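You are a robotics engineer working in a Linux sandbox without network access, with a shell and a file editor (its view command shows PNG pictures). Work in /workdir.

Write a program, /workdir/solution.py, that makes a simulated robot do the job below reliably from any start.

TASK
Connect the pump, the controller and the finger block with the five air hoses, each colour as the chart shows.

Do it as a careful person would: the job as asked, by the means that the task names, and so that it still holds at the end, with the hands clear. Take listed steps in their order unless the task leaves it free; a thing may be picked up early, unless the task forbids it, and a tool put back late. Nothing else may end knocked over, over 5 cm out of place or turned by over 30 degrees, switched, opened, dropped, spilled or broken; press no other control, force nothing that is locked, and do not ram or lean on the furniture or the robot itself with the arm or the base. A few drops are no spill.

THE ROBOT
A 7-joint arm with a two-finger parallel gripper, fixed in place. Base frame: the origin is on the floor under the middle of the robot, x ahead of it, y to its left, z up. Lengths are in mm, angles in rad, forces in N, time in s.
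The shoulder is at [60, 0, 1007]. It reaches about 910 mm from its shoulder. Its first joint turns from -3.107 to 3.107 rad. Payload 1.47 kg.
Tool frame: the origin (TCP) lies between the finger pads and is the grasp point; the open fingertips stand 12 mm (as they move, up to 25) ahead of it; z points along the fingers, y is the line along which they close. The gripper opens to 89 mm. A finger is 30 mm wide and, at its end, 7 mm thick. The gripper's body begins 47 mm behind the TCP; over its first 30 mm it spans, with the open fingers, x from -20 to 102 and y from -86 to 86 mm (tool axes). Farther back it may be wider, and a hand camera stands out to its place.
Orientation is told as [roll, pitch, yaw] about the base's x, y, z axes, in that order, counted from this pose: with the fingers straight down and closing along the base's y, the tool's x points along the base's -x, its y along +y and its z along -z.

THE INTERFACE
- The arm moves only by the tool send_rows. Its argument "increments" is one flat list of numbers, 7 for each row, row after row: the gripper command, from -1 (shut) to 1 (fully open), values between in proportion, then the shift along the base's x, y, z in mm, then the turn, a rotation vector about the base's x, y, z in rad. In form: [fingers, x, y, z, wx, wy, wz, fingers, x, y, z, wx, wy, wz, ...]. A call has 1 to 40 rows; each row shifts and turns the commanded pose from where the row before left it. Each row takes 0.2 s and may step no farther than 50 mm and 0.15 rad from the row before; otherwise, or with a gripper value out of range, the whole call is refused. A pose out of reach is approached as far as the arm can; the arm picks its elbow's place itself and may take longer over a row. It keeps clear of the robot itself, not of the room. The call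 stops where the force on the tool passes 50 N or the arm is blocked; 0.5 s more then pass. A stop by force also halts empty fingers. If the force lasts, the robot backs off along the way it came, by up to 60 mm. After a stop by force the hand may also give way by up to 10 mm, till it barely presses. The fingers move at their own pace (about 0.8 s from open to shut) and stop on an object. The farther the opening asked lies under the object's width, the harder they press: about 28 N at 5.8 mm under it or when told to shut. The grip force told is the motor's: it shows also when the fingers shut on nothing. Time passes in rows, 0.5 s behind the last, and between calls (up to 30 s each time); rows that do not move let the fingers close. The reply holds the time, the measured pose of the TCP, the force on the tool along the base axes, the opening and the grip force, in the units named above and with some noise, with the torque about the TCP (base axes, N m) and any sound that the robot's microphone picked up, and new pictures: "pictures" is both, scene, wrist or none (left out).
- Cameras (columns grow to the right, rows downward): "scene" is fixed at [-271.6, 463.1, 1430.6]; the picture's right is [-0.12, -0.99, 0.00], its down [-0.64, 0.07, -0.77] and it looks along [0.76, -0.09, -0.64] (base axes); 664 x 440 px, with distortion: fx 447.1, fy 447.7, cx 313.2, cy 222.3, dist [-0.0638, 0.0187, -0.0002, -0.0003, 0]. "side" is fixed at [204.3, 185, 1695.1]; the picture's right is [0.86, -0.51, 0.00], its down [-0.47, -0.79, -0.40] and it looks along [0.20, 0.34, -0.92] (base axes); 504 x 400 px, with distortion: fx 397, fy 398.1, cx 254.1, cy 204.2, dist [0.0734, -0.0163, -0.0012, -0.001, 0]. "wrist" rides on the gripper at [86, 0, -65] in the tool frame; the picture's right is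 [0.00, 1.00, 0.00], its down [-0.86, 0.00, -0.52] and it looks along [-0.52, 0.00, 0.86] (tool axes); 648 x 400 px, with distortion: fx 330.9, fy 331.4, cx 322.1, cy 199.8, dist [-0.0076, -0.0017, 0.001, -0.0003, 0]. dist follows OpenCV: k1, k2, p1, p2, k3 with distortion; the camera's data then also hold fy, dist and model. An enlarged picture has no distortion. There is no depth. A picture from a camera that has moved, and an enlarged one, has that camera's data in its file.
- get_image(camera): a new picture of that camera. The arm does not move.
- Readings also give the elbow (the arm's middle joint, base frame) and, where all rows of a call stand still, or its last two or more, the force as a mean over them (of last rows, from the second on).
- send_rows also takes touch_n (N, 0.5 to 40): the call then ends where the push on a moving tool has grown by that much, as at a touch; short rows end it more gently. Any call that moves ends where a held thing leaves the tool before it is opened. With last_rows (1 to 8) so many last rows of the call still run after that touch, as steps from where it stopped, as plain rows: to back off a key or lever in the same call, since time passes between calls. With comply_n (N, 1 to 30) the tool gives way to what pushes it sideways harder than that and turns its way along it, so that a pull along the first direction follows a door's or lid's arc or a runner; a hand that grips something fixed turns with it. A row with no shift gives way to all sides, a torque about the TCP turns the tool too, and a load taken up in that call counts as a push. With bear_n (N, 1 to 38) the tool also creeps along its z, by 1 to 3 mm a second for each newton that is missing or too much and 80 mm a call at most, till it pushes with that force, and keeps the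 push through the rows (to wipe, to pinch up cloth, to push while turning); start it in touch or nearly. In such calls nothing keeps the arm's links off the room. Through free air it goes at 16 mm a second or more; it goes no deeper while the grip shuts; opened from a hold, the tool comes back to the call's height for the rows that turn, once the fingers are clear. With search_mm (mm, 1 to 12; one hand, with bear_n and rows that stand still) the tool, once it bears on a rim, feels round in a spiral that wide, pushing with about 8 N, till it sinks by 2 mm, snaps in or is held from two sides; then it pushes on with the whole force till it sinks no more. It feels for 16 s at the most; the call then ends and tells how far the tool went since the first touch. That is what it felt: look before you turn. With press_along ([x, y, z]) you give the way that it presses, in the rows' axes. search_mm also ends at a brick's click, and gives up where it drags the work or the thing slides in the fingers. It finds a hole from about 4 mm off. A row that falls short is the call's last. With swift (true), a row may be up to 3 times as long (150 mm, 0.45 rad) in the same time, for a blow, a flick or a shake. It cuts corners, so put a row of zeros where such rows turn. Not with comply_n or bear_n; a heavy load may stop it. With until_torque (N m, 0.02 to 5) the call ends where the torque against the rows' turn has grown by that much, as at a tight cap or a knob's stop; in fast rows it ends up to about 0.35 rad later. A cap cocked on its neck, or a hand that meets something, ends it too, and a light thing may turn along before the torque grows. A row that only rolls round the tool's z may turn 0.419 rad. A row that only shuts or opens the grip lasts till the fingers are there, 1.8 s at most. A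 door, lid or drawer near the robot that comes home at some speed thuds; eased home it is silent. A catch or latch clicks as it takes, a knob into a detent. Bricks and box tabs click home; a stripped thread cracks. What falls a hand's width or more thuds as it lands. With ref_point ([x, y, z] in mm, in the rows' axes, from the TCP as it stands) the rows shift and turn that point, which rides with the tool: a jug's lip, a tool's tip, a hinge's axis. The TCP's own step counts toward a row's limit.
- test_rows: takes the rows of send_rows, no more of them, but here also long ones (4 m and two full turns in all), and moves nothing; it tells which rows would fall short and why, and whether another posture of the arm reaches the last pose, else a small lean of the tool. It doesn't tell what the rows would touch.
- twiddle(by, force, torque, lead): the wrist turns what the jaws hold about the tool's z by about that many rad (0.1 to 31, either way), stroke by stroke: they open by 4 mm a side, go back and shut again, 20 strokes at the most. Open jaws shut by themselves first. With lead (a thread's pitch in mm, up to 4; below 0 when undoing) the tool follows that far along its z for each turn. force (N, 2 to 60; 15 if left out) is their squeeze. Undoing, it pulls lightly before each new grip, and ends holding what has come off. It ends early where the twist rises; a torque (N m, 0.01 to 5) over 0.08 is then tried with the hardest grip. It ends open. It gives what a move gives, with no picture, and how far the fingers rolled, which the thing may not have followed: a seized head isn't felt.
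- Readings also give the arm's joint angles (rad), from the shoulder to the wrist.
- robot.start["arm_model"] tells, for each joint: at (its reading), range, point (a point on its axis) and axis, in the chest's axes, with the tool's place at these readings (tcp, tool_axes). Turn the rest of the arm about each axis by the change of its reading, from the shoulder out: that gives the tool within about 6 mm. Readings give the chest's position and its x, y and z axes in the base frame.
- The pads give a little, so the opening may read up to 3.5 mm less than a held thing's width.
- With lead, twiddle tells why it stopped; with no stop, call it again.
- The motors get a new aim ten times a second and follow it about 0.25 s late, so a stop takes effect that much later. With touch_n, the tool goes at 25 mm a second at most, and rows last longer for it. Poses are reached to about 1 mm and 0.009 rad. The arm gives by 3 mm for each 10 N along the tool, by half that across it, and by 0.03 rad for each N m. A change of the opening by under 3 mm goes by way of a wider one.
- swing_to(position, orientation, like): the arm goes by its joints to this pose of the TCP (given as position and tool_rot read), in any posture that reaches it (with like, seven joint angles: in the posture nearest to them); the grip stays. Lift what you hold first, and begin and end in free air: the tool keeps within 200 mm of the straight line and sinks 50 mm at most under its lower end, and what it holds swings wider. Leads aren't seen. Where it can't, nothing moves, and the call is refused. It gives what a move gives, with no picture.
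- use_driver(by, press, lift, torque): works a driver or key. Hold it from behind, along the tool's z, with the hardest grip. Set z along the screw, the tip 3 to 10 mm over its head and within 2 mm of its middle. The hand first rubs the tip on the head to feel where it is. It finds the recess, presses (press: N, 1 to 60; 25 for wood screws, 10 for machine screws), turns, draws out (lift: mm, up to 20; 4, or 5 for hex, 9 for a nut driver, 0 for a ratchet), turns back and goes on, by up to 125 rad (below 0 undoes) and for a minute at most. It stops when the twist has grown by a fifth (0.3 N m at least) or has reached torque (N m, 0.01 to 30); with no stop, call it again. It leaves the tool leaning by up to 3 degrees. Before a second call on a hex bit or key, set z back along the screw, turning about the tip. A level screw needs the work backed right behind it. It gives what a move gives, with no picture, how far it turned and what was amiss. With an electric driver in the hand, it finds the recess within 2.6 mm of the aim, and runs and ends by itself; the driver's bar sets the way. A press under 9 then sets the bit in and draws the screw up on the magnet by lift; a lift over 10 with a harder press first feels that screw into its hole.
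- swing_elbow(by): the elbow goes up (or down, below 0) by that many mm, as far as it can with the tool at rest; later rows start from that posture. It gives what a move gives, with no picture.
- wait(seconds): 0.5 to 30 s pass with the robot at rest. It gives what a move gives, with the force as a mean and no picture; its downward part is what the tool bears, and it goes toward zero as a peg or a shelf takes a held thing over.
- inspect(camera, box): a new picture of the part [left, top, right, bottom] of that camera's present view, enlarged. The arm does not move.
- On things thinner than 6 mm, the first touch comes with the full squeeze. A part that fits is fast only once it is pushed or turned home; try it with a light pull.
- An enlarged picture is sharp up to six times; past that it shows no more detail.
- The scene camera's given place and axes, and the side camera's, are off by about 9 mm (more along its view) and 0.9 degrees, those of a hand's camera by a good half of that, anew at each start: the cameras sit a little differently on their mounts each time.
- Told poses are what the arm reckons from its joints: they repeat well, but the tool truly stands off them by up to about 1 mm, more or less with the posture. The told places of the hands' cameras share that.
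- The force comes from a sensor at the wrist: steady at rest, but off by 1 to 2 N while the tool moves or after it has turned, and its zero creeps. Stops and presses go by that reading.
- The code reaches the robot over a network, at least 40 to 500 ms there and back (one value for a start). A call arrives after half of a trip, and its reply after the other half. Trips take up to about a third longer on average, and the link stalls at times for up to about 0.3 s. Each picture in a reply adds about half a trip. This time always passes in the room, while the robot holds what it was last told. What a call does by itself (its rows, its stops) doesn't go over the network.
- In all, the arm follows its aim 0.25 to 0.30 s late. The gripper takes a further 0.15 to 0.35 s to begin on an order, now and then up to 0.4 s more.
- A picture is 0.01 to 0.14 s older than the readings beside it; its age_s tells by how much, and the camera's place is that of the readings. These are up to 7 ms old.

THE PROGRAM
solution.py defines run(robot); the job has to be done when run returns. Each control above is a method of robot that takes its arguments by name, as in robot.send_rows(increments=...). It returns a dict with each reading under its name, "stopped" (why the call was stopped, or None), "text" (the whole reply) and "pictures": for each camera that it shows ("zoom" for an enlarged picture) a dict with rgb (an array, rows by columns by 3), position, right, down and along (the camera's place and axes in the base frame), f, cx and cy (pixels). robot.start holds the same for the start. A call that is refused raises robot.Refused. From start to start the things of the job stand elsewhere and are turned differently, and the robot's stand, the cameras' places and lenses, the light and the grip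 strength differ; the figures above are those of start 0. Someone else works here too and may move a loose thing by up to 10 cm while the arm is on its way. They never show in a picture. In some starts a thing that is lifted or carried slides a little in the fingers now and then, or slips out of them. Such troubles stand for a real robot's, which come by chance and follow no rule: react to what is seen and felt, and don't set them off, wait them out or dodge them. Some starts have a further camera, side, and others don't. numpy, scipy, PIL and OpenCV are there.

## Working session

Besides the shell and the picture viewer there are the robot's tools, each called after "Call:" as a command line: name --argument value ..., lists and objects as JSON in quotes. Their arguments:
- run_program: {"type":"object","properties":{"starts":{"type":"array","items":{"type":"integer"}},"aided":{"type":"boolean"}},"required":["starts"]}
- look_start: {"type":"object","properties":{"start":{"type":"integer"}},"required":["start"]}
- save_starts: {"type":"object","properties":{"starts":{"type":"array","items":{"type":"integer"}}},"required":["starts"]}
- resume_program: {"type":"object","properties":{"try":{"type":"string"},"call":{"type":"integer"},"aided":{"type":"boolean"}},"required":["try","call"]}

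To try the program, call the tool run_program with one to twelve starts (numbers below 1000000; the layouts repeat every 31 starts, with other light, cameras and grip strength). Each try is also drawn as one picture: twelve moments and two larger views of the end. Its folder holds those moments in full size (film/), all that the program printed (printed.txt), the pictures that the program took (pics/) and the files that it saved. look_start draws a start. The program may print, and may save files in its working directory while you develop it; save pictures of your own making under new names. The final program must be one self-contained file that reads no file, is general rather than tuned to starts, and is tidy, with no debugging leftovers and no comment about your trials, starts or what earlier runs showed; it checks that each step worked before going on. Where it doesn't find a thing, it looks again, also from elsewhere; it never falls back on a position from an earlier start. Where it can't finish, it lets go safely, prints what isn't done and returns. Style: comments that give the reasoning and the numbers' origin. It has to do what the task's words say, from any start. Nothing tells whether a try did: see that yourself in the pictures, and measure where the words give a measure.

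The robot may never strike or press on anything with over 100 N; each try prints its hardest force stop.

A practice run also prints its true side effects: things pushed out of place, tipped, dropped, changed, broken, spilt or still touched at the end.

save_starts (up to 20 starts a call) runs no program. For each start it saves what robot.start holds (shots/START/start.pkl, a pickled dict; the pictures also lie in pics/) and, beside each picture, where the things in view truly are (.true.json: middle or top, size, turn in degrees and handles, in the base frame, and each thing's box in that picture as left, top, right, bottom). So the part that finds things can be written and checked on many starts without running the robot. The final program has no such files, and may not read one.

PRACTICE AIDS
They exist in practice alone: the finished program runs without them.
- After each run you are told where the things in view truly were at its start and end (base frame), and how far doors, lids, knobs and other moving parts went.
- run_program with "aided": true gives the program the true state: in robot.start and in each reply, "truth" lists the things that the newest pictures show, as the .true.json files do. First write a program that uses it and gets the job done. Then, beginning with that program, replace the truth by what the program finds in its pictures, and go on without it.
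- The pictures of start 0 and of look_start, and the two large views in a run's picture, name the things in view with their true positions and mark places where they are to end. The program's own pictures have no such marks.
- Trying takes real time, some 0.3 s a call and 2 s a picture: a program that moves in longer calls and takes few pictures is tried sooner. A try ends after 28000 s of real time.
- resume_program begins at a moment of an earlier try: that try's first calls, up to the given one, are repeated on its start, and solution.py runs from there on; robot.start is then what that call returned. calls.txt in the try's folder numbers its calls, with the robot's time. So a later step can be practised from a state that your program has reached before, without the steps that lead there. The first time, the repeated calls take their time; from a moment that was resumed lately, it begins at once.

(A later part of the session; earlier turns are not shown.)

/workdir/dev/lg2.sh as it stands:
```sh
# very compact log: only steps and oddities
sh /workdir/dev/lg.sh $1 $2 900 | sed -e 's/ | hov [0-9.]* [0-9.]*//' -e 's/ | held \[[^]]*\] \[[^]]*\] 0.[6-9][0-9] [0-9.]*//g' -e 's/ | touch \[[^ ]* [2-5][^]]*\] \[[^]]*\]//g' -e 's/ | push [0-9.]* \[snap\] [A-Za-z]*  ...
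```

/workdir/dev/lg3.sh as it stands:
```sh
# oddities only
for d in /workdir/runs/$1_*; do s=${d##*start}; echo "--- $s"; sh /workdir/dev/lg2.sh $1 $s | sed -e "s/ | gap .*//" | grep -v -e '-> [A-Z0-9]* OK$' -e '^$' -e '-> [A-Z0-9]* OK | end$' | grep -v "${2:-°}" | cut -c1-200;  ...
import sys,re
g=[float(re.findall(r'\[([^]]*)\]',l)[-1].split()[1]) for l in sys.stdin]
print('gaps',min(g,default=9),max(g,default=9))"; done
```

Call:
run_program --starts '[119,120,121,122,123,124]'

```text
start 119: the program ran to its end; ended at 668 s after 272 calls; force stops 0; side effects: none; picture: runs/030_start119/film.png
truly, at the start (base frame, mm): red air hose middle [214.0, 482.0, 746.0]; red hose plug middle [327.0, 539.0, 747.0], turned 124.0 degrees; red hose plug middle [351.0, 504.0, 748.0], turned 95.0 degrees; yellow air hose middle [289.0, 484.0, 744.0]; yellow hose plug middle [309.0, 623.0, 746.0], turned -18.0 degrees; yellow hose plug middle [366.0, 598.0, 746.0], turned -21.0 degrees; blue air hose middle [499.0, 221.0, 743.0]; blue hose plug middle [577.0, 335.0, 746.0], turned -44.0 degrees; blue hose plug middle [610.0, 302.0, 746.0], turned -44.0 degrees; green air hose middle [302.0, 388.0, 744.0]; green hose plug middle [392.0, 477.0, 747.0], turned -58.0 degrees; green hose plug middle [419.0, 470.0, 746.0], turned -49.0 degrees; white air hose middle [464.0, 324.0, 743.0]; white hose plug middle [544.0, 435.0, 746.0], turned -45.0 degrees; white hose plug middle [576.0, 403.0, 746.0], turned -45.0 degrees
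truly, at the end (base frame, mm): red air hose middle [267.0, 557.0, 768.0]; red hose plug middle [410.0, 598.0, 785.0], turned 135.0 degrees; red hose plug middle [312.0, 697.0, 785.0], turned 135.0 degrees; yellow air hose middle [375.0, 502.0, 772.0]; yellow hose plug middle [344.0, 665.0, 785.0], turned -42.0 degrees; yellow hose plug middle [440.0, 568.0, 784.0], turned -44.0 degrees; blue air hose middle [468.0, 365.0, 765.0]; blue hose plug middle [476.0, 533.0, 785.0], turned -43.0 degrees; blue hose plug middle [628.0, 381.0, 785.0], turned -45.0 degrees; green air hose middle [490.0, 391.0, 771.0]; green hose plug middle [657.0, 351.0, 785.0], turned -48.0 degrees; green hose plug middle [505.0, 503.0, 784.0], turned -44.0 degrees; white air hose middle [467.0, 355.0, 761.0]; white hose plug middle [535.0, 474.0, 785.0], turned -45.0 degrees; white hose plug middle [598.0, 410.0, 785.0], turned -45.0 degrees; hose chart middle [625.0, 687.0, 956.0], turned -52.0 degrees
All ten plugs are in their ports.

start 120: the program ran to its end; ended at 878 s after 378 calls; force stops 0; side effects: none; picture: runs/030_start120/film.png
truly, at the start (base frame, mm): red air hose middle [326.0, 344.0, 743.0]; red hose plug middle [416.0, 447.0, 746.0], turned -51.0 degrees; red hose plug middle [445.0, 411.0, 746.0], turned -51.0 degrees; yellow air hose middle [208.0, 362.0, 743.0]; yellow hose plug middle [309.0, 456.0, 746.0], turned -57.0 degrees; yellow hose plug middle [334.0, 417.0, 746.0], turned -57.0 degrees; blue air hose middle [456.0, 143.0, 744.0]; blue hose plug middle [583.0, 181.0, 747.0], turned -86.0 degrees; blue hose plug middle [593.0, 162.0, 746.0], turned -73.0 degrees; green air hose middle [413.0, 253.0, 743.0]; green hose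 plug middle [464.0, 380.0, 746.0], turned -31.0 degrees; green hose plug middle [504.0, 356.0, 746.0], turned -31.0 degrees; white air hose middle [487.0, 207.0, 744.0]; white hose plug middle [590.0, 301.0, 746.0], turned -56.0 degrees; white hose plug middle [612.0, 260.0, 746.0], turned -56.0 degrees
truly, at the end (base frame, mm): red air hose middle [350.0, 404.0, 763.0]; red hose plug middle [383.0, 555.0, 785.0], turned -45.0 degrees; red hose plug middle [481.0, 457.0, 785.0], turned -45.0 degrees; yellow air hose middle [361.0, 393.0, 764.0]; yellow hose plug middle [414.0, 524.0, 785.0], turned -45.0 degrees; yellow hose plug middle [511.0, 427.0, 785.0], turned -45.0 degrees; blue air hose middle [554.0, 216.0, 762.0]; blue hose plug middle [546.0, 392.0, 785.0], turned -44.0 degrees; blue hose plug middle [699.0, 239.0, 784.0], turned -45.0 degrees; green air hose middle [571.0, 215.0, 766.0]; green hose plug middle [728.0, 210.0, 785.0], turned -47.0 degrees; green hose plug middle [576.0, 362.0, 785.0], turned -44.0 degrees; white air hose middle [547.0, 206.0, 759.0]; white hose plug middle [605.0, 332.0, 784.0], turned -45.0 degrees; white hose plug middle [669.0, 269.0, 785.0], turned -45.0 degrees; hose chart middle [732.0, 549.0, 956.0], turned -45.0 degrees
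All ten plugs are in their ports.

start 121: the program ran to its end; ended at 765 s after 319 calls; force stops 0; side effects: none; picture: runs/030_start121/film.png
truly, at the start (base frame, mm): red air hose middle [192.0, 457.0, 747.0]; red hose plug middle [328.0, 492.0, 747.0], turned -81.0 degrees; red hose plug middle [325.0, 431.0, 747.0], turned -92.0 degrees; yellow air hose middle [186.0, 410.0, 745.0]; yellow hose plug middle [230.0, 541.0, 746.0], turned -23.0 degrees; yellow hose plug middle [284.0, 507.0, 747.0], turned -43.0 degrees; blue air hose middle [552.0, 150.0, 743.0]; blue hose plug middle [604.0, 278.0, 746.0], turned -32.0 degrees; blue hose plug middle [643.0, 254.0, 746.0], turned -32.0 degrees; green air hose middle [275.0, 390.0, 743.0]; green hose plug middle [402.0, 439.0, 746.0], turned -75.0 degrees; green hose plug middle [412.0, 395.0, 746.0], turned -79.0 degrees; white air hose middle [402.0, 233.0, 743.0]; white hose plug middle [449.0, 362.0, 746.0], turned -29.0 degrees; white hose plug middle [489.0, 340.0, 746.0], turned -29.0 degrees
truly, at the end (base frame, mm): red air hose middle [284.0, 472.0, 764.0]; red hose plug middle [312.0, 626.0, 784.0], turned -44.0 degrees; red hose plug middle [410.0, 527.0, 785.0], turned -45.0 degrees; yellow air hose middle [294.0, 459.0, 764.0]; yellow hose plug middle [343.0, 595.0, 785.0], turned -45.0 degrees; yellow hose plug middle [440.0, 498.0, 784.0], turned -45.0 degrees; blue air hose middle [484.0, 285.0, 764.0]; blue hose plug middle [475.0, 462.0, 785.0], turned -44.0 degrees; blue hose plug middle [628.0, 310.0, 784.0], turned -45.0 degrees; green air hose middle [500.0, 285.0, 767.0]; green hose plug middle [657.0, 280.0, 785.0], turned -47.0 degrees; green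 hose plug middle [505.0, 433.0, 784.0], turned -44.0 degrees; white air hose middle [477.0, 274.0, 760.0]; white hose plug middle [535.0, 403.0, 784.0], turned -45.0 degrees; white hose plug middle [598.0, 339.0, 785.0], turned -45.0 degrees; vent riser middle [91.0, 727.0, 775.0], turned -45.0 degrees
All ten plugs are in their ports.

start 122: the program ran to its end; ended at 628 s after 292 calls; force stops 0; side effects: none; picture: runs/030_start122/film.png
truly, at the start (base frame, mm): red air hose middle [179.0, 416.0, 744.0]; red hose plug middle [270.0, 517.0, 746.0], turned -50.0 degrees; red hose plug middle [300.0, 482.0, 746.0], turned -56.0 degrees; yellow air hose middle [116.0, 355.0, 747.0]; yellow hose plug middle [118.0, 499.0, 747.0], turned -4.0 degrees; yellow hose plug middle [188.0, 470.0, 747.0], turned -23.0 degrees; blue air hose middle [362.0, 211.0, 743.0]; blue hose plug middle [470.0, 297.0, 746.0], turned -61.0 degrees; blue hose plug middle [492.0, 257.0, 746.0], turned -61.0 degrees; green air hose middle [259.0, 324.0, 744.0]; green hose plug middle [323.0, 450.0, 746.0], turned -34.0 degrees; green hose plug middle [360.0, 413.0, 747.0], turned -37.0 degrees; white air hose middle [256.0, 365.0, 748.0]; white hose plug middle [395.0, 375.0, 746.0], turned -92.0 degrees; white hose plug middle [382.0, 310.0, 746.0], turned -104.0 degrees; hose chart middle [553.0, 615.0, 956.0], turned -47.0 degrees
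truly, at the end (base frame, mm): red air hose middle [209.0, 474.0, 766.0]; red hose plug middle [241.0, 626.0, 785.0], turned -45.0 degrees; red hose plug middle [340.0, 528.0, 785.0], turned -45.0 degrees; yellow air hose middle [221.0, 462.0, 763.0]; yellow hose plug middle [272.0, 595.0, 785.0], turned -45.0 degrees; yellow hose plug middle [369.0, 498.0, 785.0], turned -46.0 degrees; blue air hose middle [403.0, 292.0, 767.0]; blue hose plug middle [405.0, 462.0, 785.0], turned -43.0 degrees; blue hose plug middle [557.0, 310.0, 785.0], turned -45.0 degrees; green air hose middle [419.0, 272.0, 762.0]; green hose plug middle [434.0, 433.0, 785.0], turned -45.0 degrees; green hose plug middle [587.0, 280.0, 785.0], turned -46.0 degrees; white air hose middle [398.0, 282.0, 762.0]; white hose plug middle [464.0, 403.0, 785.0], turned -45.0 degrees; white hose plug middle [527.0, 339.0, 784.0], turned -45.0 degrees; vent riser middle [20.0, 727.0, 775.0], turned -45.0 degrees
All ten plugs are in their ports.

start 123: the program ran to its end; ended at 592 s after 245 calls; force stops 0; side effects: none; picture: runs/030_start123/film.png
truly, at the start (base frame, mm): red air hose middle [267.0, 350.0, 743.0]; red hose plug middle [359.0, 451.0, 746.0], turned -52.0 degrees; red hose plug middle [388.0, 415.0, 746.0], turned -52.0 degrees; yellow air hose middle [179.0, 547.0, 743.0]; yellow hose plug middle [307.0, 598.0, 746.0], turned -78.0 degrees; yellow hose plug middle [317.0, 553.0, 746.0], turned -78.0 degrees; blue air hose middle [529.0, 101.0, 743.0]; blue hose plug middle [556.0, 236.0, 746.0], turned -21.0 degrees; blue hose plug middle [599.0, 219.0, 746.0], turned -21.0 degrees; green air hose middle [409.0, 260.0, 743.0]; green hose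 plug middle [449.0, 391.0, 746.0], turned -26.0 degrees; green hose plug middle [491.0, 371.0, 746.0], turned -26.0 degrees; white air hose middle [501.0, 196.0, 743.0]; white hose plug middle [532.0, 329.0, 746.0], turned -23.0 degrees; white hose plug middle [574.0, 312.0, 746.0], turned -23.0 degrees
truly, at the end (base frame, mm): red air hose middle [315.0, 440.0, 763.0]; red hose plug middle [347.0, 591.0, 785.0], turned -45.0 degrees; red hose plug middle [446.0, 492.0, 785.0], turned -45.0 degrees; yellow air hose middle [325.0, 429.0, 763.0]; yellow hose plug middle [378.0, 560.0, 785.0], turned -45.0 degrees; yellow hose plug middle [475.0, 463.0, 785.0], turned -46.0 degrees; blue air hose middle [509.0, 255.0, 766.0]; blue hose plug middle [511.0, 427.0, 785.0], turned -44.0 degrees; blue hose plug middle [663.0, 274.0, 785.0], turned -45.0 degrees; green air hose middle [521.0, 241.0, 767.0]; green hose plug middle [540.0, 397.0, 785.0], turned -45.0 degrees; green hose plug middle [693.0, 245.0, 785.0], turned -46.0 degrees; white air hose middle [500.0, 252.0, 760.0]; white hose plug middle [570.0, 368.0, 785.0], turned -45.0 degrees; white hose plug middle [633.0, 304.0, 784.0], turned -46.0 degrees; vent riser middle [126.0, 692.0, 775.0], turned -45.0 degrees
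All ten plugs are in their ports.

start 124: the program ran to its end; ended at 676 s after 262 calls; force stops 0; side effects: none; picture: runs/030_start124/film.png
truly, at the start (base frame, mm): red air hose middle [232.0, 496.0, 743.0]; red hose plug middle [334.0, 585.0, 746.0], turned -56.0 degrees; red hose plug middle [360.0, 549.0, 746.0], turned -59.0 degrees; yellow air hose middle [121.0, 537.0, 745.0]; yellow hose plug middle [218.0, 628.0, 747.0], turned 136.0 degrees; yellow hose plug middle [247.0, 584.0, 746.0], turned 108.0 degrees; blue air hose middle [485.0, 294.0, 743.0]; blue hose plug middle [569.0, 403.0, 746.0], turned -47.0 degrees; blue hose plug middle [600.0, 369.0, 746.0], turned -47.0 degrees; green air hose middle [349.0, 372.0, 743.0]; green hose plug middle [421.0, 489.0, 746.0], turned -41.0 degrees; green hose plug middle [456.0, 458.0, 746.0], turned -41.0 degrees; white air hose middle [408.0, 337.0, 743.0]; white hose plug middle [490.0, 448.0, 746.0], turned -46.0 degrees; white hose plug middle [522.0, 415.0, 746.0], turned -46.0 degrees
truly, at the end (base frame, mm): red air hose middle [286.0, 543.0, 762.0]; red hose plug middle [312.0, 696.0, 785.0], turned -44.0 degrees; red hose plug middle [410.0, 598.0, 784.0], turned -45.0 degrees; yellow air hose middle [295.0, 541.0, 768.0]; yellow hose plug middle [343.0, 666.0, 784.0], turned 134.0 degrees; yellow hose plug middle [440.0, 569.0, 785.0], turned 134.0 degrees; blue air hose middle [473.0, 361.0, 766.0]; blue hose plug middle [475.0, 533.0, 785.0], turned -45.0 degrees; blue hose plug middle [628.0, 381.0, 784.0], turned -45.0 degrees; green air hose middle [486.0, 347.0, 766.0]; green hose plug middle [505.0, 503.0, 785.0], turned -45.0 degrees; green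 hose plug middle [658.0, 351.0, 784.0], turned -46.0 degrees; white air hose middle [464.0, 359.0, 760.0]; white hose plug middle [535.0, 474.0, 784.0], turned -45.0 degrees; white hose plug middle [598.0, 410.0, 784.0], turned -45.0 degrees; hose chart middle [665.0, 636.0, 956.0], turned -48.0 degrees
All ten plugs are in their ports.
```

```bash
cd /workdir; sh dev/lg3.sh 030 | cut -c1-200
```

```text
--- 119
[12 28] == drag green by [30. 3. 0.] at [231. -149. 2.] cost 0.29 | width 4.4 | TEXT row 3 (row 3: the arm is stretched; short by 29.0 mm and 0.0 rad)
[122 319] == park red 163 -> [145. -93. 6.] -0.0
[137 363] == park red 157 -> [140. -147. 6.] -0.0 | TEXT row 5 (row 5: the arm is stretched; short by 8.0 mm and 0.017 rad)
[211 560] == white 349 -> 3 | touch [0.1 1.5 0.3] [-0.7 -1.1 0.1] OK
[231 604] == white 395 -> A OK | TEXT row 1 (row 1: the arm is stretched; short by 16.0 mm and 0.0 rad)
gaps -0.52 -0.1
--- 120
[12 24] == drag blue by [6. -29. 0.] at [407. -177. 2.] cost 0.60 | width 4.4
[65 166] == blue 375 -> 1 | width 0.0
[78 201] == drag blue by [-19. -23. 0.] at [405. -97. 6.] cost 1.01 | width 4.0 | TEXT row 5 (row 5: the arm is stretched; short by 11.0 mm and 0.017 rad)
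[112 291] == drag blue by [4. -65. 0.] at [383. -93. 6.] cost 1.13 | width 4.4
[128 332] == white 434 -> A | blocked on the way down [428. -46.6 59.6] | TEXT row 6 (row 6: the arm is stretched; short by 9.0 mm and 0.052 rad)
[137 363] == drag white by [-33. -56. 0.] at [401. -91. 6.] cost 0.47 | width 4.4
[153 404] == blue 323 -> 1 | width 11.2
[185 491] == blue 329 -> 1 | short 2.5 bite 5.7 [0.4 1.4 2.5] | width 4.0
[289 738] == drag red by [-6. -29. 0.] at [96. -41. 2.] cost 0.22 | width 4.4
[343 833] == press B 0.7879578354257847
gaps -0.65 0.06
--- 121
[12 26] == park yellow 2 -> [-40. -130. 6.] 0.0
[85 217] == yellow -18 -> VAC | short 5.4 bite 4.5 [1.2 1.3 5.4]
[95 246] == drag yellow by [23. 19. 0.] at [44. -214. 2.] cost 1.28 | short 2.7 bite 1.5 [0.7 1.7 2.7]
[106 277] == drag yellow by [40. -0. 0.] at [20. -172. 6.] cost 1.15 | short 5.1 bite 5.0 [0.6 2.4 5.1]
[136 359] == park green 234 -> [270. -105. 6.] -0.0
[228 591] == drag yellow by [38. 13. 0.] at [23. -178. 2.] cost 1.41 | width 4.4
[244 626] == drag yellow by [60. 52. 0.] at [36. -185. 2.] cost 1.76 | width 4.4
[260 665] == yellow 21 -> V | short -1.0 bite 7.0 [-0.2 0.8 -1. ] OK
gaps -0.7 -0.0
--- 122
[70 173] == park white 345 -> [355. -122. 6.] -0.0
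[105 262] == white 381 -> A | STOP stopped in row 9: the held thing left the tool
[197 485] == yellow 5 -> VAC | touch [-0.2 1.8 -0.3] [0.1 -2.3 0.5] OK
[257 586] == press VAC 0.7590108435208645
gaps -0.79 0.17
--- 123
[90 244] == drag white by [1. -30. 0.] at [388. -141. 2.] cost 0.76 | width 4.0
gaps -0.67 0.12
--- 124
[188 537] == white 359 -> A OK | TEXT row 1 (row 1: the arm is stretched; short by 17.0 mm and 0.0 rad)
[227 610] == press VAC 0.5090046633795534 | short 1.0 bite 7.0 [-0.1 1.4 1. ]
gaps -0.22 0.11
```

```bash
cd /workdir; ls; ls dev dev/src; wc -l dev/src/*; cat dev/mk.sh; cat dev/cap.txt; ls dev/stop dev/hook.py 2>&1
```

```text
dev
pics
runs
shots
solution.py
start0
dev:
__pycache__
cap.txt
chk.py
clicked.txt
d.py
kin.py
lay.py
lg.sh
lg2.sh
lg3.sh
lib.py
m.py
mk.sh
mont.py
mos.py
old_survey.py
rb.py
resume.txt
sc.py
src
src_025
src_v1
t1.py
t10.py
t11.py
t12.py
t13.py
t14.py
t15.py
t16.py
t17.py
t18.py
t19.py
t2.py
t20.py
t21.py
t22.py
t23.py
t24.py
t25.py
t26.py
t27.py
t28.py
t29.py
t3.py
t30.py
t31.py
t32.py
t4.py
t40.py
t41.py
t42.py
t43.py
t44.py
t45.py
t46.py
t47.py
t48.py
t49.py
t5.py
t50.py
t6.py
t7.py
t8.py
t9.py
v
vis.py

dev/src:
a_base.py
b_ports.py
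c_chart.py
d_plugs.py
e_grasp.py
f_hand.py
g_job.py
y_dev.py
  312 dev/src/a_base.py
  106 dev/src/b_ports.py
   56 dev/src/c_chart.py
  246 dev/src/d_plugs.py
  376 dev/src/e_grasp.py
   82 dev/src/f_hand.py
  454 dev/src/g_job.py
   54 dev/src/y_dev.py
 1686 total
cd /workdir; cat dev/src/[a-g]_*.py dev/src/y_dev.py > solution.py; python3 -c "import ast;ast.parse(open('solution.py').read())"
2400
ls: cannot access 'dev/stop': No such file or directory
ls: cannot access 'dev/hook.py': No such file or directory
```

```bash
cd /workdir; cat dev/src/g_job.py
```

```text
# ---------------------------------------------------------------- the job

CARRY_H = 80.0     # a carried plug's axis: the fingertips then pass 20 mm over the seated plugs
HOVER_H = 100.0    # the fingertips are then 25 mm over the seated plugs
AWKWARD = 1.0      # a grasp that costs more has a hose in its way
FREE_N = 2.0       # a free hand feels 1 N at the most
STAND_OFF = 22.0   # a nozzle this far from its port leaves the port's ring in full view


class Job:
    def __init__(self, robot):
        self.arm = Arm(robot)
        self.calibration = self.bench = self.chart = None
        self.clicked = set()    # ports whose plugs clicked in and stood a pull
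        self.failed = []        # grasps that did not work
        self.presses = collections.Counter()    # of each port: how often its plug was found standing out
        self.moves = collections.Counter()    # of each colour: how often its plugs were moved aside since the last click
        self.drags = collections.defaultdict(list)    # of each colour: its hose's drags since a plug of it went in

    # -------- moving and looking in the bench frame

    def in_base(self, place, axes):
        return self.bench.to_base(place), self.bench.axes @ axes

    def tool(self):
        """The tool's measured place and axes in the bench frame."""
        return self.bench.from_base(self.arm.place), self.bench.axes.T @ self.arm.axes

    def move(self, place, axes, via=(), **options):
        return self.arm.move(*self.in_base(place, axes), via=[self.in_base(*pose) for pose in via], **options)

    def shift(self, by, **options):
        return self.arm.move(self.arm.aim + self.bench.axes @ np.asarray(by, float), **options)

    def look_down(self, u, f):
        """A picture of the bench round (u, f) from 290 mm up, with the hand turned a little if that saves a swing."""
        arm, end = self.arm, np.sign(self.arm.joints[6])
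        poses = [arm.camera_pose(self.bench.to_base([u, f, 290]) - 105 * heading_vector(yaw), yaw, 0.2)
                 for yaw in self.bench.heading + end * np.array([0, 0.15, 0.3, 0.45])]
        pose = next((pose for pose in poses if arm.kinematics.posture(pose, end)[0] < 140), poses[0])
        arm.travel(pose, opening=FULL_OPEN, rest=1, picture=True)
        return arm.shot()

    def sights(self, shots):
        """Sort pictures by colour, after learning from the ports in them how the arm errs in these postures."""
        for shot in shots:
            self.calibration.add(shot, 12)
        self.calibration.fit()
        self.bench = self.calibration.bench
        self.arm.correct(self.calibration.errors)
        return [Sight(shot.view(self.arm.errors), self.bench) for shot in shots]

    # -------- finding the boxes and reading the chart

    def find_bench(self):
        """Sweep the hand camera over the bench till the row of ports shows, then measure it from five sides."""
        arm = self.arm
        for reach, azimuth in itertools.product((310, 220, 400), np.radians([45, 5, 25, 65, 85, -20, -45])):
            eye = arm.kinematics.shoulder + reach * heading_vector(azimuth) + 80 * UP
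            arm.travel(arm.camera_pose(eye, azimuth - 0.15, -0.1), opening=FULL_OPEN, rest=1, picture=True)
            rough = find_row(arm.shot().told)
            if rough is None:
                continue
            arm.free_height = rough.origin[2] + 200    # the soft fingers are 180 mm high
            self.calibration, good = Calibration(rough), 0
            # Turning the hand between the pictures tells the camera's seat apart from the ports' places.
            for eye, yaw, pitch, roll in (((100, -230, 230), 0.0, -0.3, 0.0), ((60, -170, 200), -0.55, 0.0, 0.0),
                                          ((250, -190, 220), -0.15, 0.0, 0.3), ((400, -170, 200), -0.35, -0.05, 0.0),
                                          ((300, -220, 200), -0.45, -0.45, 0.0)):
                arm.travel(arm.camera_pose(rough.to_base(eye), rough.heading + yaw, pitch, roll), rest=2, picture=True)
                good += self.calibration.add(arm.shot(), 25) >= 3
            if good >= 4:
                self.calibration.fit()
                if self.calibration.miss < 2:
                    self.bench = self.calibration.bench
                    return
        raise GiveUp("the row of ports was not found")

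    def find_chart(self):
        """The chart stands behind the controller."""
        for u, f, height, pitch in ((290, -230, 330, -0.9), (230, -230, 330, -0.95), (350, -200, 300, -1.0),
                                    (290, -150, 340, -0.8), (150, -230, 330, -0.9)):
            self.arm.travel(self.arm.camera_pose(self.bench.to_base([u, f, height]), self.bench.heading - 0.1, pitch),
                            rest=1, picture=True)
            self.chart = read_chart(self.arm.shot().told)
            if self.chart:
                return
        raise GiveUp("the chart could not be read")

    def survey(self, again=0):
        """Look along the whole row; when looking again, from other places. Gives the scene and the filled ports."""
        stops = np.linspace(-10, 490, 4) if not again else np.linspace(-120, 540, 6) + 25 * (again % 3 - 1)
        if self.tool()[0][0] > stops.mean():
            stops = stops[::-1]
        # Looks that also differ across the row tell the height of hoses that run along it.
        across = ((-100, -60), (-150, -90), (-70, -120))[again % 3] if again else (-100,)
        sights = self.sights([self.look_down(u, f) for u, f in zip(stops, itertools.cycle(across))])
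        depths = {port: depth_in_port(sights, self.chart[port], port) for port in range(10)}
        depths = {port: depth for port, depth in depths.items() if depth is not None}
        return Scene(sights, self.chart, depths), depths

    # -------- gripping and letting go

    def port_pose(self, port, depth):
        """The tool's pose for a plug held as planned, with its nozzle so deep in a port."""
        lying = Grasp(np.array([PORT_U[port], depth - NOZZLE[1], BARREL[2]]), plug_axes(0.0), LEAN, GRIP_AT, 0, 22)
        return lying.place + (PORT_H - BARREL[2]) * UP, lying.axes

    def route(self, grasp, onward):
        """The poses over a grasp, at it and onward, in the base frame."""
        poses = (np.r_[grasp.place[:2], HOVER_H], grasp.axes), (grasp.place, grasp.axes), *onward
        return [self.in_base(*pose) for pose in poses]

    def in_reach(self, grasps, onward):
        """The first of the grasps from which the wrist can turn on to the onward poses, if it is not much worse."""
        return next((grasp for grasp in grasps if grasp.cost < grasps[0].cost + 0.7
                     and self.arm.kinematics.best_end(self.route(grasp, onward), self.arm.joints)), None)

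    def hover(self, grasp, onward):
        """Go over a grasp, in a posture that also reaches the onward poses. Gives the view from there, or None."""
        over = np.r_[grasp.place[:2], HOVER_H]
        if self.arm.prepare(self.route(grasp, onward)) and self.move(
                over, grasp.axes, via=[(over + 40 * UP, grasp.axes)], opening=grasp.opening, rest=2, picture=True):
            return self.sights([self.arm.shot()])[0]
        log("no hover")
        return None

    def grip(self, grasp, width):
        """Go down from over a grasp and shut the fingers. True if they hold a thing of this width."""
        if not self.move(grasp.place + 10 * UP, grasp.axes, step=5, touch_n=8):
            log("blocked on the way down", self.tool()[0].round(1))
            return False
        # Feel for the bench: that sets the fingertips' height better than the pictures do.
        touched = not self.move(grasp.place - 3.5 * (grasp.tip_height < 2) * UP, grasp.axes, step=1.2, touch_n=3)
        short = self.tool()[0][2] - grasp.place[2]
        log("down: touched", touched, "short %.1f bite %.1f" % (short, grasp.bite), (self.tool()[0] - grasp.place).round(1))
        if touched and short > max(grasp.bite - 1.5, 1.5):    # they stand on something
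            return False
        if touched:
            self.shift((0.8 + 0.1 * max(grasp.opening - 26, 0)) * UP)    # fingers grow longer as they shut
        self.arm.move(opening=0, rest=2)
        log("width", self.arm.width)
        return abs(self.arm.width - width + 0.3) < 1.3

    def pick(self, plug, grasp, onward):
        """Grip a plug by its barrel, if it still lies where it was seen."""
        sight = self.hover(grasp, onward)
        if sight:
            seen = fit_plug(plug, [sight], [sight.layers(plug.colour)], height_known=True)
            log("hover", (seen.middle - plug.middle).round(1), round(seen.heading - plug.heading, 2), "score %.2f %.2f" % (plug.score, seen.score))
            # A bare bench scores -1; a white plug in the hand's shade may score as little as -0.3.
            if (seen.score > -0.45 and np.linalg.norm(seen.middle - plug.middle) < 4
                    and abs(wrap(seen.heading - plug.heading)) < 0.15 and self.grip(grasp, 2 * BARREL[2])):
                return True
        self.failed.append(grasp)
        self.withdraw(grasp.opening)
        return False

    def carry(self, place, axes):
        """Lift the held plug over the others, draw it back from the boxes, and take it to a pose."""
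        here, here_axes = self.tool()
        height = self.port_pose(0, 0)[0][2] + CARRY_H - PORT_H
        clear = np.array([here[0], min(here[1], -55), height])
        over = np.r_[place[:2], height], axes
        return self.move(place, axes, via=[(np.r_[here[:2], height], here_axes), (clear, here_axes), over, over], step=25, rest=3)

    def lay_down(self, spot):
        """Lay the held plug on the bench."""
        pose = Grasp(spot.middle, spot.axes, LEAN, GRIP_AT, 0, 22)
        self.carry(pose.place + 45 * UP, pose.axes)
        self.shift((pose.place[2] + 1.5 - self.tool()[0][2]) * UP, step=3, touch_n=3)
        self.withdraw(22)

    def withdraw(self, opening):
        """Open a little, and rise till the fingertips are over everything and no hose clings to them."""
        arm = self.arm
        if arm.opening != opening:
            arm.move(opening=opening, rest=1)
        feel = {"touch_n": 8} if np.linalg.norm(arm.force) > FREE_N else {}
        self.shift(max(125 - self.tool()[0][2], 0) * UP, step=20, **feel)
        for _ in range(6):
            place, pull = self.tool()[0], self.bench.axes.T @ arm.force
            if np.linalg.norm(pull) < FREE_N and (place[2] > 115 or not arm.reply["stopped"]):
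                break
            log("caught", place.round(), pull.round(1))
            # A taut hose slips off once the hand has given way to it; but keep off the soft fingers.
            way = 20 * pull * [1, 1, 0] / max(np.hypot(*pull[:2]), FREE_N)
            way[1] = min(way[1], max(-20 - place[1], 0))
            self.shift(way, step=5, touch_n=4)
            if np.linalg.norm(arm.force) < 12:
                self.shift(max(125 - place[2], 12) * UP, step=5, touch_n=6)

    def holding(self):
        return abs(self.arm.width - 2 * BARREL[2]) < 2

    # -------- plugging in

    def settle(self, place, axes):
        """Go to a pose, and take out what the joints' friction leaves of the way across the port."""
        self.move(place, axes, rest=2)
        for _ in range(2):
            miss = (place - self.tool()[0]) * [1, 0, 1]
            if np.linalg.norm(miss) < 0.5:
                break
            self.shift(0.8 * miss, rest=2)

    def depth(self, tip):
        """How deep a point of the tool's frame stands in the boxes."""
        place, axes = self.tool()
        return (place + axes @ tip)[1]

    def push_home(self, tip):
        """Push the held plug on till it clicks, then try it with a light pull. Without the click it is only jammed."""
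        arm = self.arm
        arm.heard = ""
        for force in (13, 18):    # the catch takes about 10 N, and the arm gives 0.4 mm for each N
            self.shift([0, SEATED_DEPTH + 1 + 0.4 * force - self.depth(tip), 0], step=1.5, touch_n=force)
            log("push: depth %.1f" % self.depth(tip), (self.bench.axes.T @ arm.force).round(1), arm.heard.split(), bool(arm.reply["stopped"]))
            if "snap" in arm.heard or not self.holding():
                break
        if "snap" not in arm.heard or not self.holding():
            return False
        home = self.depth(tip)
        place, axes = self.tool()
        self.move(place - [0, 2, 0], axes, step=1.2, rest=3)
        log("pull %.1f N, back %.1f" % (arm.force @ self.bench.axes[:, 1], home - self.depth(tip)))
        fast = home - self.depth(tip) < 1.5
        self.move(*self.tool())
        return fast

    def plug_in(self, port, held, held_axes):
        """Put the held plug into a port. held and held_axes are its expected pose in the tool frame."""
        # After a miss, aim a little aside; the height is what the picture tells least well.
        for aside in ((0, 0, 0), (0, 0, 1.5), (0, 0, -1.5), (1.3, 0, 0), (-1.3, 0, 0)):
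            if not self.holding():
                return False
            place, axes = self.tool()
            view = self.arm.zoom(self.bench.to_base(place + axes @ held + [0, 4, 3]), 3.2)
            view = view.seen_from(self.bench.origin, self.bench.axes)
            middle, plug, match = find_held_plug(view, place + axes @ held, axes @ held_axes)
            mouth, port_match = find_port(view, port)
            log("held", (plug.T @ (middle - place - axes @ held)).round(2), (plug.T @ turn_between(axes @ held_axes, plug)).round(3),
                "%.2f" % match, "port", (mouth - [PORT_U[port], 0, PORT_H]).round(2), "%.2f" % port_match)
            keep("zoom", view=view, held=place + axes @ held, axes=axes @ held_axes, port=port, tool=(place, axes))
            held, held_axes = axes.T @ (middle - place), axes.T @ plug
            tip = held + NOZZLE[1] * held_axes[:, 0]
            level = np.arcsin(-held_axes[2, 0])    # the lean at which the plug is level
            upright = plug_axes(0.0) @ tool_axes(0, np.clip(level, MOST_LEAN, LEAST_LEAN), 0)
            fingers_short = (upright @ (tip - [-15, 0, FINGER_REACH]))[1] - SEATED_DEPTH
            if match < 0.45 or fingers_short < 0.5 or not MOST_LEAN - 0.05 < level < LEAST_LEAN + 0.08:
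                log("slid", level, fingers_short)
                return False    # it has slid too far in the fingers
            if port_match < 0.5:
                mouth = np.array([PORT_U[port], 0, PORT_H])
            goal = mouth + aside - upright @ tip
            self.settle(goal - [0, 3.5, 0], upright)
            off = (self.tool()[0] + self.tool()[1] @ tip - mouth).round(1)
            self.shift([0, 9, 0], step=0.9, touch_n=5)
            log("aligned", off, "level %.2f" % level, "touch", (self.tool()[0] + self.tool()[1] @ tip - mouth).round(1), (self.bench.axes.T @ self.arm.force).round(1))
            if self.depth(tip) > 1.5 and self.push_home(tip):
                return True
            if not self.move(goal - [0, STAND_OFF, 0], upright, step=4, touch_n=15):
                return False    # it sticks in the port, where the next survey finds it
            self.arm.move(rest=2)
        return False

    # -------- the steps to choose from

    def connect(self, scene, plug, grasps, port):
        """Pick a plug up and put it into a port."""
        log("== %s %.0f -> %s" % (COLOURS[plug.colour], plug.middle[0], PORT_NAMES[port]))
        onward = [self.port_pose(port, -STAND_OFF), self.port_pose(port, SEATED_DEPTH)]
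        grasp = self.in_reach(grasps, onward)
        if not grasp:    # in front of its port its hose will point it the right way
            return self.park(scene, plug, grasps, near=np.array([PORT_U[port], -50, 0]))
        if self.pick(plug, grasp, onward):
            self.deliver(scene, plug, port, lambda: self.carry(*onward[0]))

    def deliver(self, scene, plug, port, bring):
        """Bring the plug that has just been gripped to its port and put it in, or else lay it down."""
        place, axes = self.tool()
        held = axes.T @ (plug.middle - place) * [1, 0, 1]
        lean = np.arcsin(-axes[:, 2] @ plug.axis)
        if bring() and self.plug_in(port, held, tool_axes(0, lean, 0).T):
            self.clicked.add(port)
            self.moves.clear()
            self.drags[plug.colour].clear()
        elif self.holding() and self.depth(held) < -NOZZLE[1] - 5:
            return self.lay_down(parking_place(scene, plug, self.chart, (), near=self.tool()[0]))
        self.withdraw(22)

    def grip_in_port(self, port, depth):
        """Grip a plug that sits so deep in its port, where it droops the more the less deep it is. Gives it, or None."""
        depth = min(depth, SEATED_DEPTH)
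        droop = 0.2 * (1 - depth / SEATED_DEPTH)
        middle = [PORT_U[port], 0, PORT_H] + (depth - NOZZLE[1]) * plug_axes(0.0, droop)[:, 0]
        plug = Plug(self.chart[port], middle, 0.0, droop)
        grasp = Grasp(plug.middle, plug.axes, LEAN, GRIP_AT, 0, 22)
        if self.hover(grasp, []) and self.grip(grasp, 2 * BARREL[2]):
            return plug
        self.withdraw(22)
        return None

    def replug(self, scene, port, depth):
        """Draw out a plug that sits in its port without having clicked, and put it in anew: pushing it on would jam it."""
        log("== replug", PORT_NAMES[port], depth)

        def draw_out():
            # Friction alone holds a plug against 4 to 9 N; one that stands 12 N has clicked in unheard.
            if self.shift([0, -depth - 4, 0], step=1.2, touch_n=12):
                return self.move(*self.port_pose(port, -STAND_OFF), step=8, rest=2)
            if self.holding():
                self.clicked.add(port)
            return False

        plug = self.grip_in_port(port, depth)
        if plug:
            self.deliver(scene, plug, port, draw_out)

    def all_home(self):
        """Look at each plug closely, as a tug on its hose may have drawn it out a little, and press such ones home."""
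        gaps = {}
        for port in range(10)[::-1 if self.tool()[0][0] > PORT_U.mean() else 1]:
            self.look_down(PORT_U[port], -40)
            view = self.arm.zoom(self.bench.to_base(Plug.seated(0, port).middle), 6)
            gaps[port] = find_gap(view.seen_from(self.bench.origin, self.bench.axes), port)
            keep("gap", view=view.seen_from(self.bench.origin, self.bench.axes), port=port)
        short = [port for port, gap in gaps.items() if gap > 0.5]    # plugs that are home measure -0.8 to 0.1
        for port in short:
            log("== press", PORT_NAMES[port], gaps[port])
            self.presses[port] += 1
            if gaps[port] > 2.2 or self.presses[port] > 2:    # the catch has let go, or it jams
                self.clicked.discard(port)
            elif self.grip_in_port(port, SEATED_DEPTH - gaps[port]):
                self.shift([0, gaps[port] + 6, 0], step=1.2, touch_n=13)
                self.withdraw(22)
        if any(self.presses[port] > 4 for port in short):
            raise GiveUp("a plug does not go all the way in")
        return not short

    def park(self, scene, plug, grasps, coming=(), near=None):
        """Move a plug to where it will be easier to get at, turned towards the boxes as far as the wrist allows."""
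        for heading in np.array([0, 0.3, 0.6, 1.0]) * plug.heading:
            spot = parking_place(scene, plug, self.chart, coming, heading, near)
            pose = Grasp(spot.middle, spot.axes, LEAN, GRIP_AT, 0, 22)
            onward = [(pose.place, pose.axes), (np.r_[pose.place[:2], HOVER_H], pose.axes)]
            grasp = self.in_reach(grasps, onward)
            if grasp:
                break
        log("== park %s %.0f ->" % (COLOURS[plug.colour], plug.middle[0]), spot.middle.round(), round(heading, 2))
        self.moves[plug.colour] += 1
        if self.pick(plug, grasp or grasps[0], onward):
            self.lay_down(spot)

    def drag(self, scene, plugs, coming=(), worth=np.inf):
        """Draw one of these plugs clear by its hose. False if there is no way that costs less than it is worth."""
        drags = [(best_drag(scene, plug, self.chart, coming, self.failed, self.drags[plug.colour]), plug.colour)
                 for plug in plugs]
        drags = [(*drag, colour) for drag, colour in drags if drag and drag[0] < worth]
        if not drags:
            return False
        cost, grasp, shift, colour = min(drags, key=lambda drag: drag[0])
        log("== drag %s by" % COLOURS[colour], shift.round(), "at", grasp.target.round(), "cost %.2f" % cost)
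        sight = self.hover(grasp, [(grasp.place + shift, grasp.axes)])
        stretch = grasp.target + np.outer(np.linspace(-8, 8, 5), grasp.axes[:, 0] * [1, 1, 0])
        if sight and sight.view.sample(sight.colours, stretch)[:, colour].mean() > 0.3 and self.grip(grasp, 2 * HOSE_RADIUS):
            self.moves[colour] += 1
            self.drags[colour].append(shift)
            self.shift(DRAG_LIFT * UP, step=8)
            self.shift(shift, step=3.5, touch_n=5)
            self.shift((5 - DRAG_LIFT - grasp.tip_height) * UP, step=3, touch_n=3)
        else:
            self.failed.append(grasp)
        self.withdraw(13)
        return True

    def act(self, scene):
        """Do the one thing that brings the job on best."""
        grasps = {plug: barrel_grasps(scene, plug, self.failed) for plug in scene.loose}
        costs = {plug: found[0].cost if found else np.inf for plug, found in grasps.items()}
        log(" ".join("%s%.0f,%.0f,%.0f°%s:%.2f" % (COLOURS[p.colour][0], *p.middle[:2], np.degrees(p.heading), "^%.0f" % p.middle[2] if p.middle[2] > 9 else "", g) for p, g in costs.items()))
        keep("draw", scene=scene, grasps=[g[0] for g in grasps.values() if g])

        # Free the plugs that no other step would free, before more hoses come to lie over them.
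        stuck = [plug for plug in scene.loose if costs[plug] > AWKWARD
                 and (costs[plug] == np.inf or any(covering(plug, port) > 0.3 for port in self.clicked))
                 and not any(crowds(other, plug) and costs[other] <= AWKWARD for other in scene.loose)]
        # One that its seated partner presses along the boxes only gets harder to reach.
        wedged = [plug for plug in stuck if along_boxes(plug) and any(other.colour == plug.colour for other in scene.seated)]
        if self.drag(scene, stuck, worth=1.3) or self.drag(scene, wedged, worth=3.0):
            return
        plug, port = plan_order(scene, self.chart, self.clicked,
                                [min(costs[plug], 5) + 0.3 * max(self.moves[plug.colour] - 1, 0) for plug in scene.loose])
        # Pushing past a hose is worth a try where a drag would be still more awkward.
        if costs[plug] > AWKWARD and self.drag(scene, [plug], worth=costs[plug] + 1.5) or not grasps[plug]:
            return
        for other in scene.loose:
            if other is not plug and covering(other, port) > 0.6 and self.moves[other.colour] < 2:
                if costs[other] <= AWKWARD:
                    return self.park(scene, other, grasps[other], [port])
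                if not crowds(plug, other) and self.drag(scene, [other], [port], worth=2.0):
                    return
        self.connect(scene, plug, grasps[plug], port)

    def work(self):
        """Look, do one step, and look again, till all ten plugs have clicked and show in their ports."""
        self.find_bench()
        self.find_chart()
        keep("cal", bench=self.bench, seen=self.calibration.seen, chart=self.chart)
        fruitless = 0    # looks since the last plug went in
        for _ in range(120):
            scene, depths = self.survey(fruitless)
            missing = 10 - len(scene.loose) - len(depths)
            log("in ports", " ".join("%s:%.1f" % (PORT_NAMES[p], d) for p, d in depths.items()), "MISSING %d" % missing if missing else "")
            keep("scene", scene=scene, missing=missing, errors=self.arm.errors)
            # A plug that does not show in its port has come out, if its colour has one plug too many otherwise.
            count = collections.Counter([plug.colour for plug in scene.loose] + [self.chart[port] for port in {*depths, *self.clicked}])
            self.clicked = {port for port in self.clicked if port in depths or count[self.chart[port]] <= 2}
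            done, unsure = len(self.clicked), [port for port in depths if port not in self.clicked]
            if unsure:
                self.replug(scene, unsure[0], depths[unsure[0]])
            elif len(depths) == 10:
                if self.all_home():
                    return
            elif not missing:
                self.act(scene)
            elif fruitless:    # a look from other places has not found it either
                unseen = {self.chart[port] for port in self.clicked - set(depths)}
                lost = [end for end in scene.lost_ends() if end.colour not in unseen]
                # What lies loose may be what hides it, so go on with that in between.
                if (fruitless % 2 == 0 or not self.drag(scene, lost)) and scene.loose:
                    self.act(scene)
            fruitless = 0 if len(self.clicked) > done else fruitless + 1
            if fruitless > 24:
                break
        raise GiveUp("no way was found to get the remaining plugs in")

    def clear_hand(self):
        """Let go of whatever is held, and rise over the boxes."""
        if self.bench is not None:
            self.withdraw(max(self.arm.opening, 22))
            self.shift(max(220 - self.tool()[0][2], 0) * UP)


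def run(robot):
    job = Job(robot)
    try:
        job.work()
        print("All ten plugs are in their ports.")
    except (GiveUp, robot.Refused) as reason:
        print("Not done: %s. Not connected:" % reason, *(PORT_NAMES[port] for port in range(10) if port not in job.clicked))
    job.clear_hand()
```

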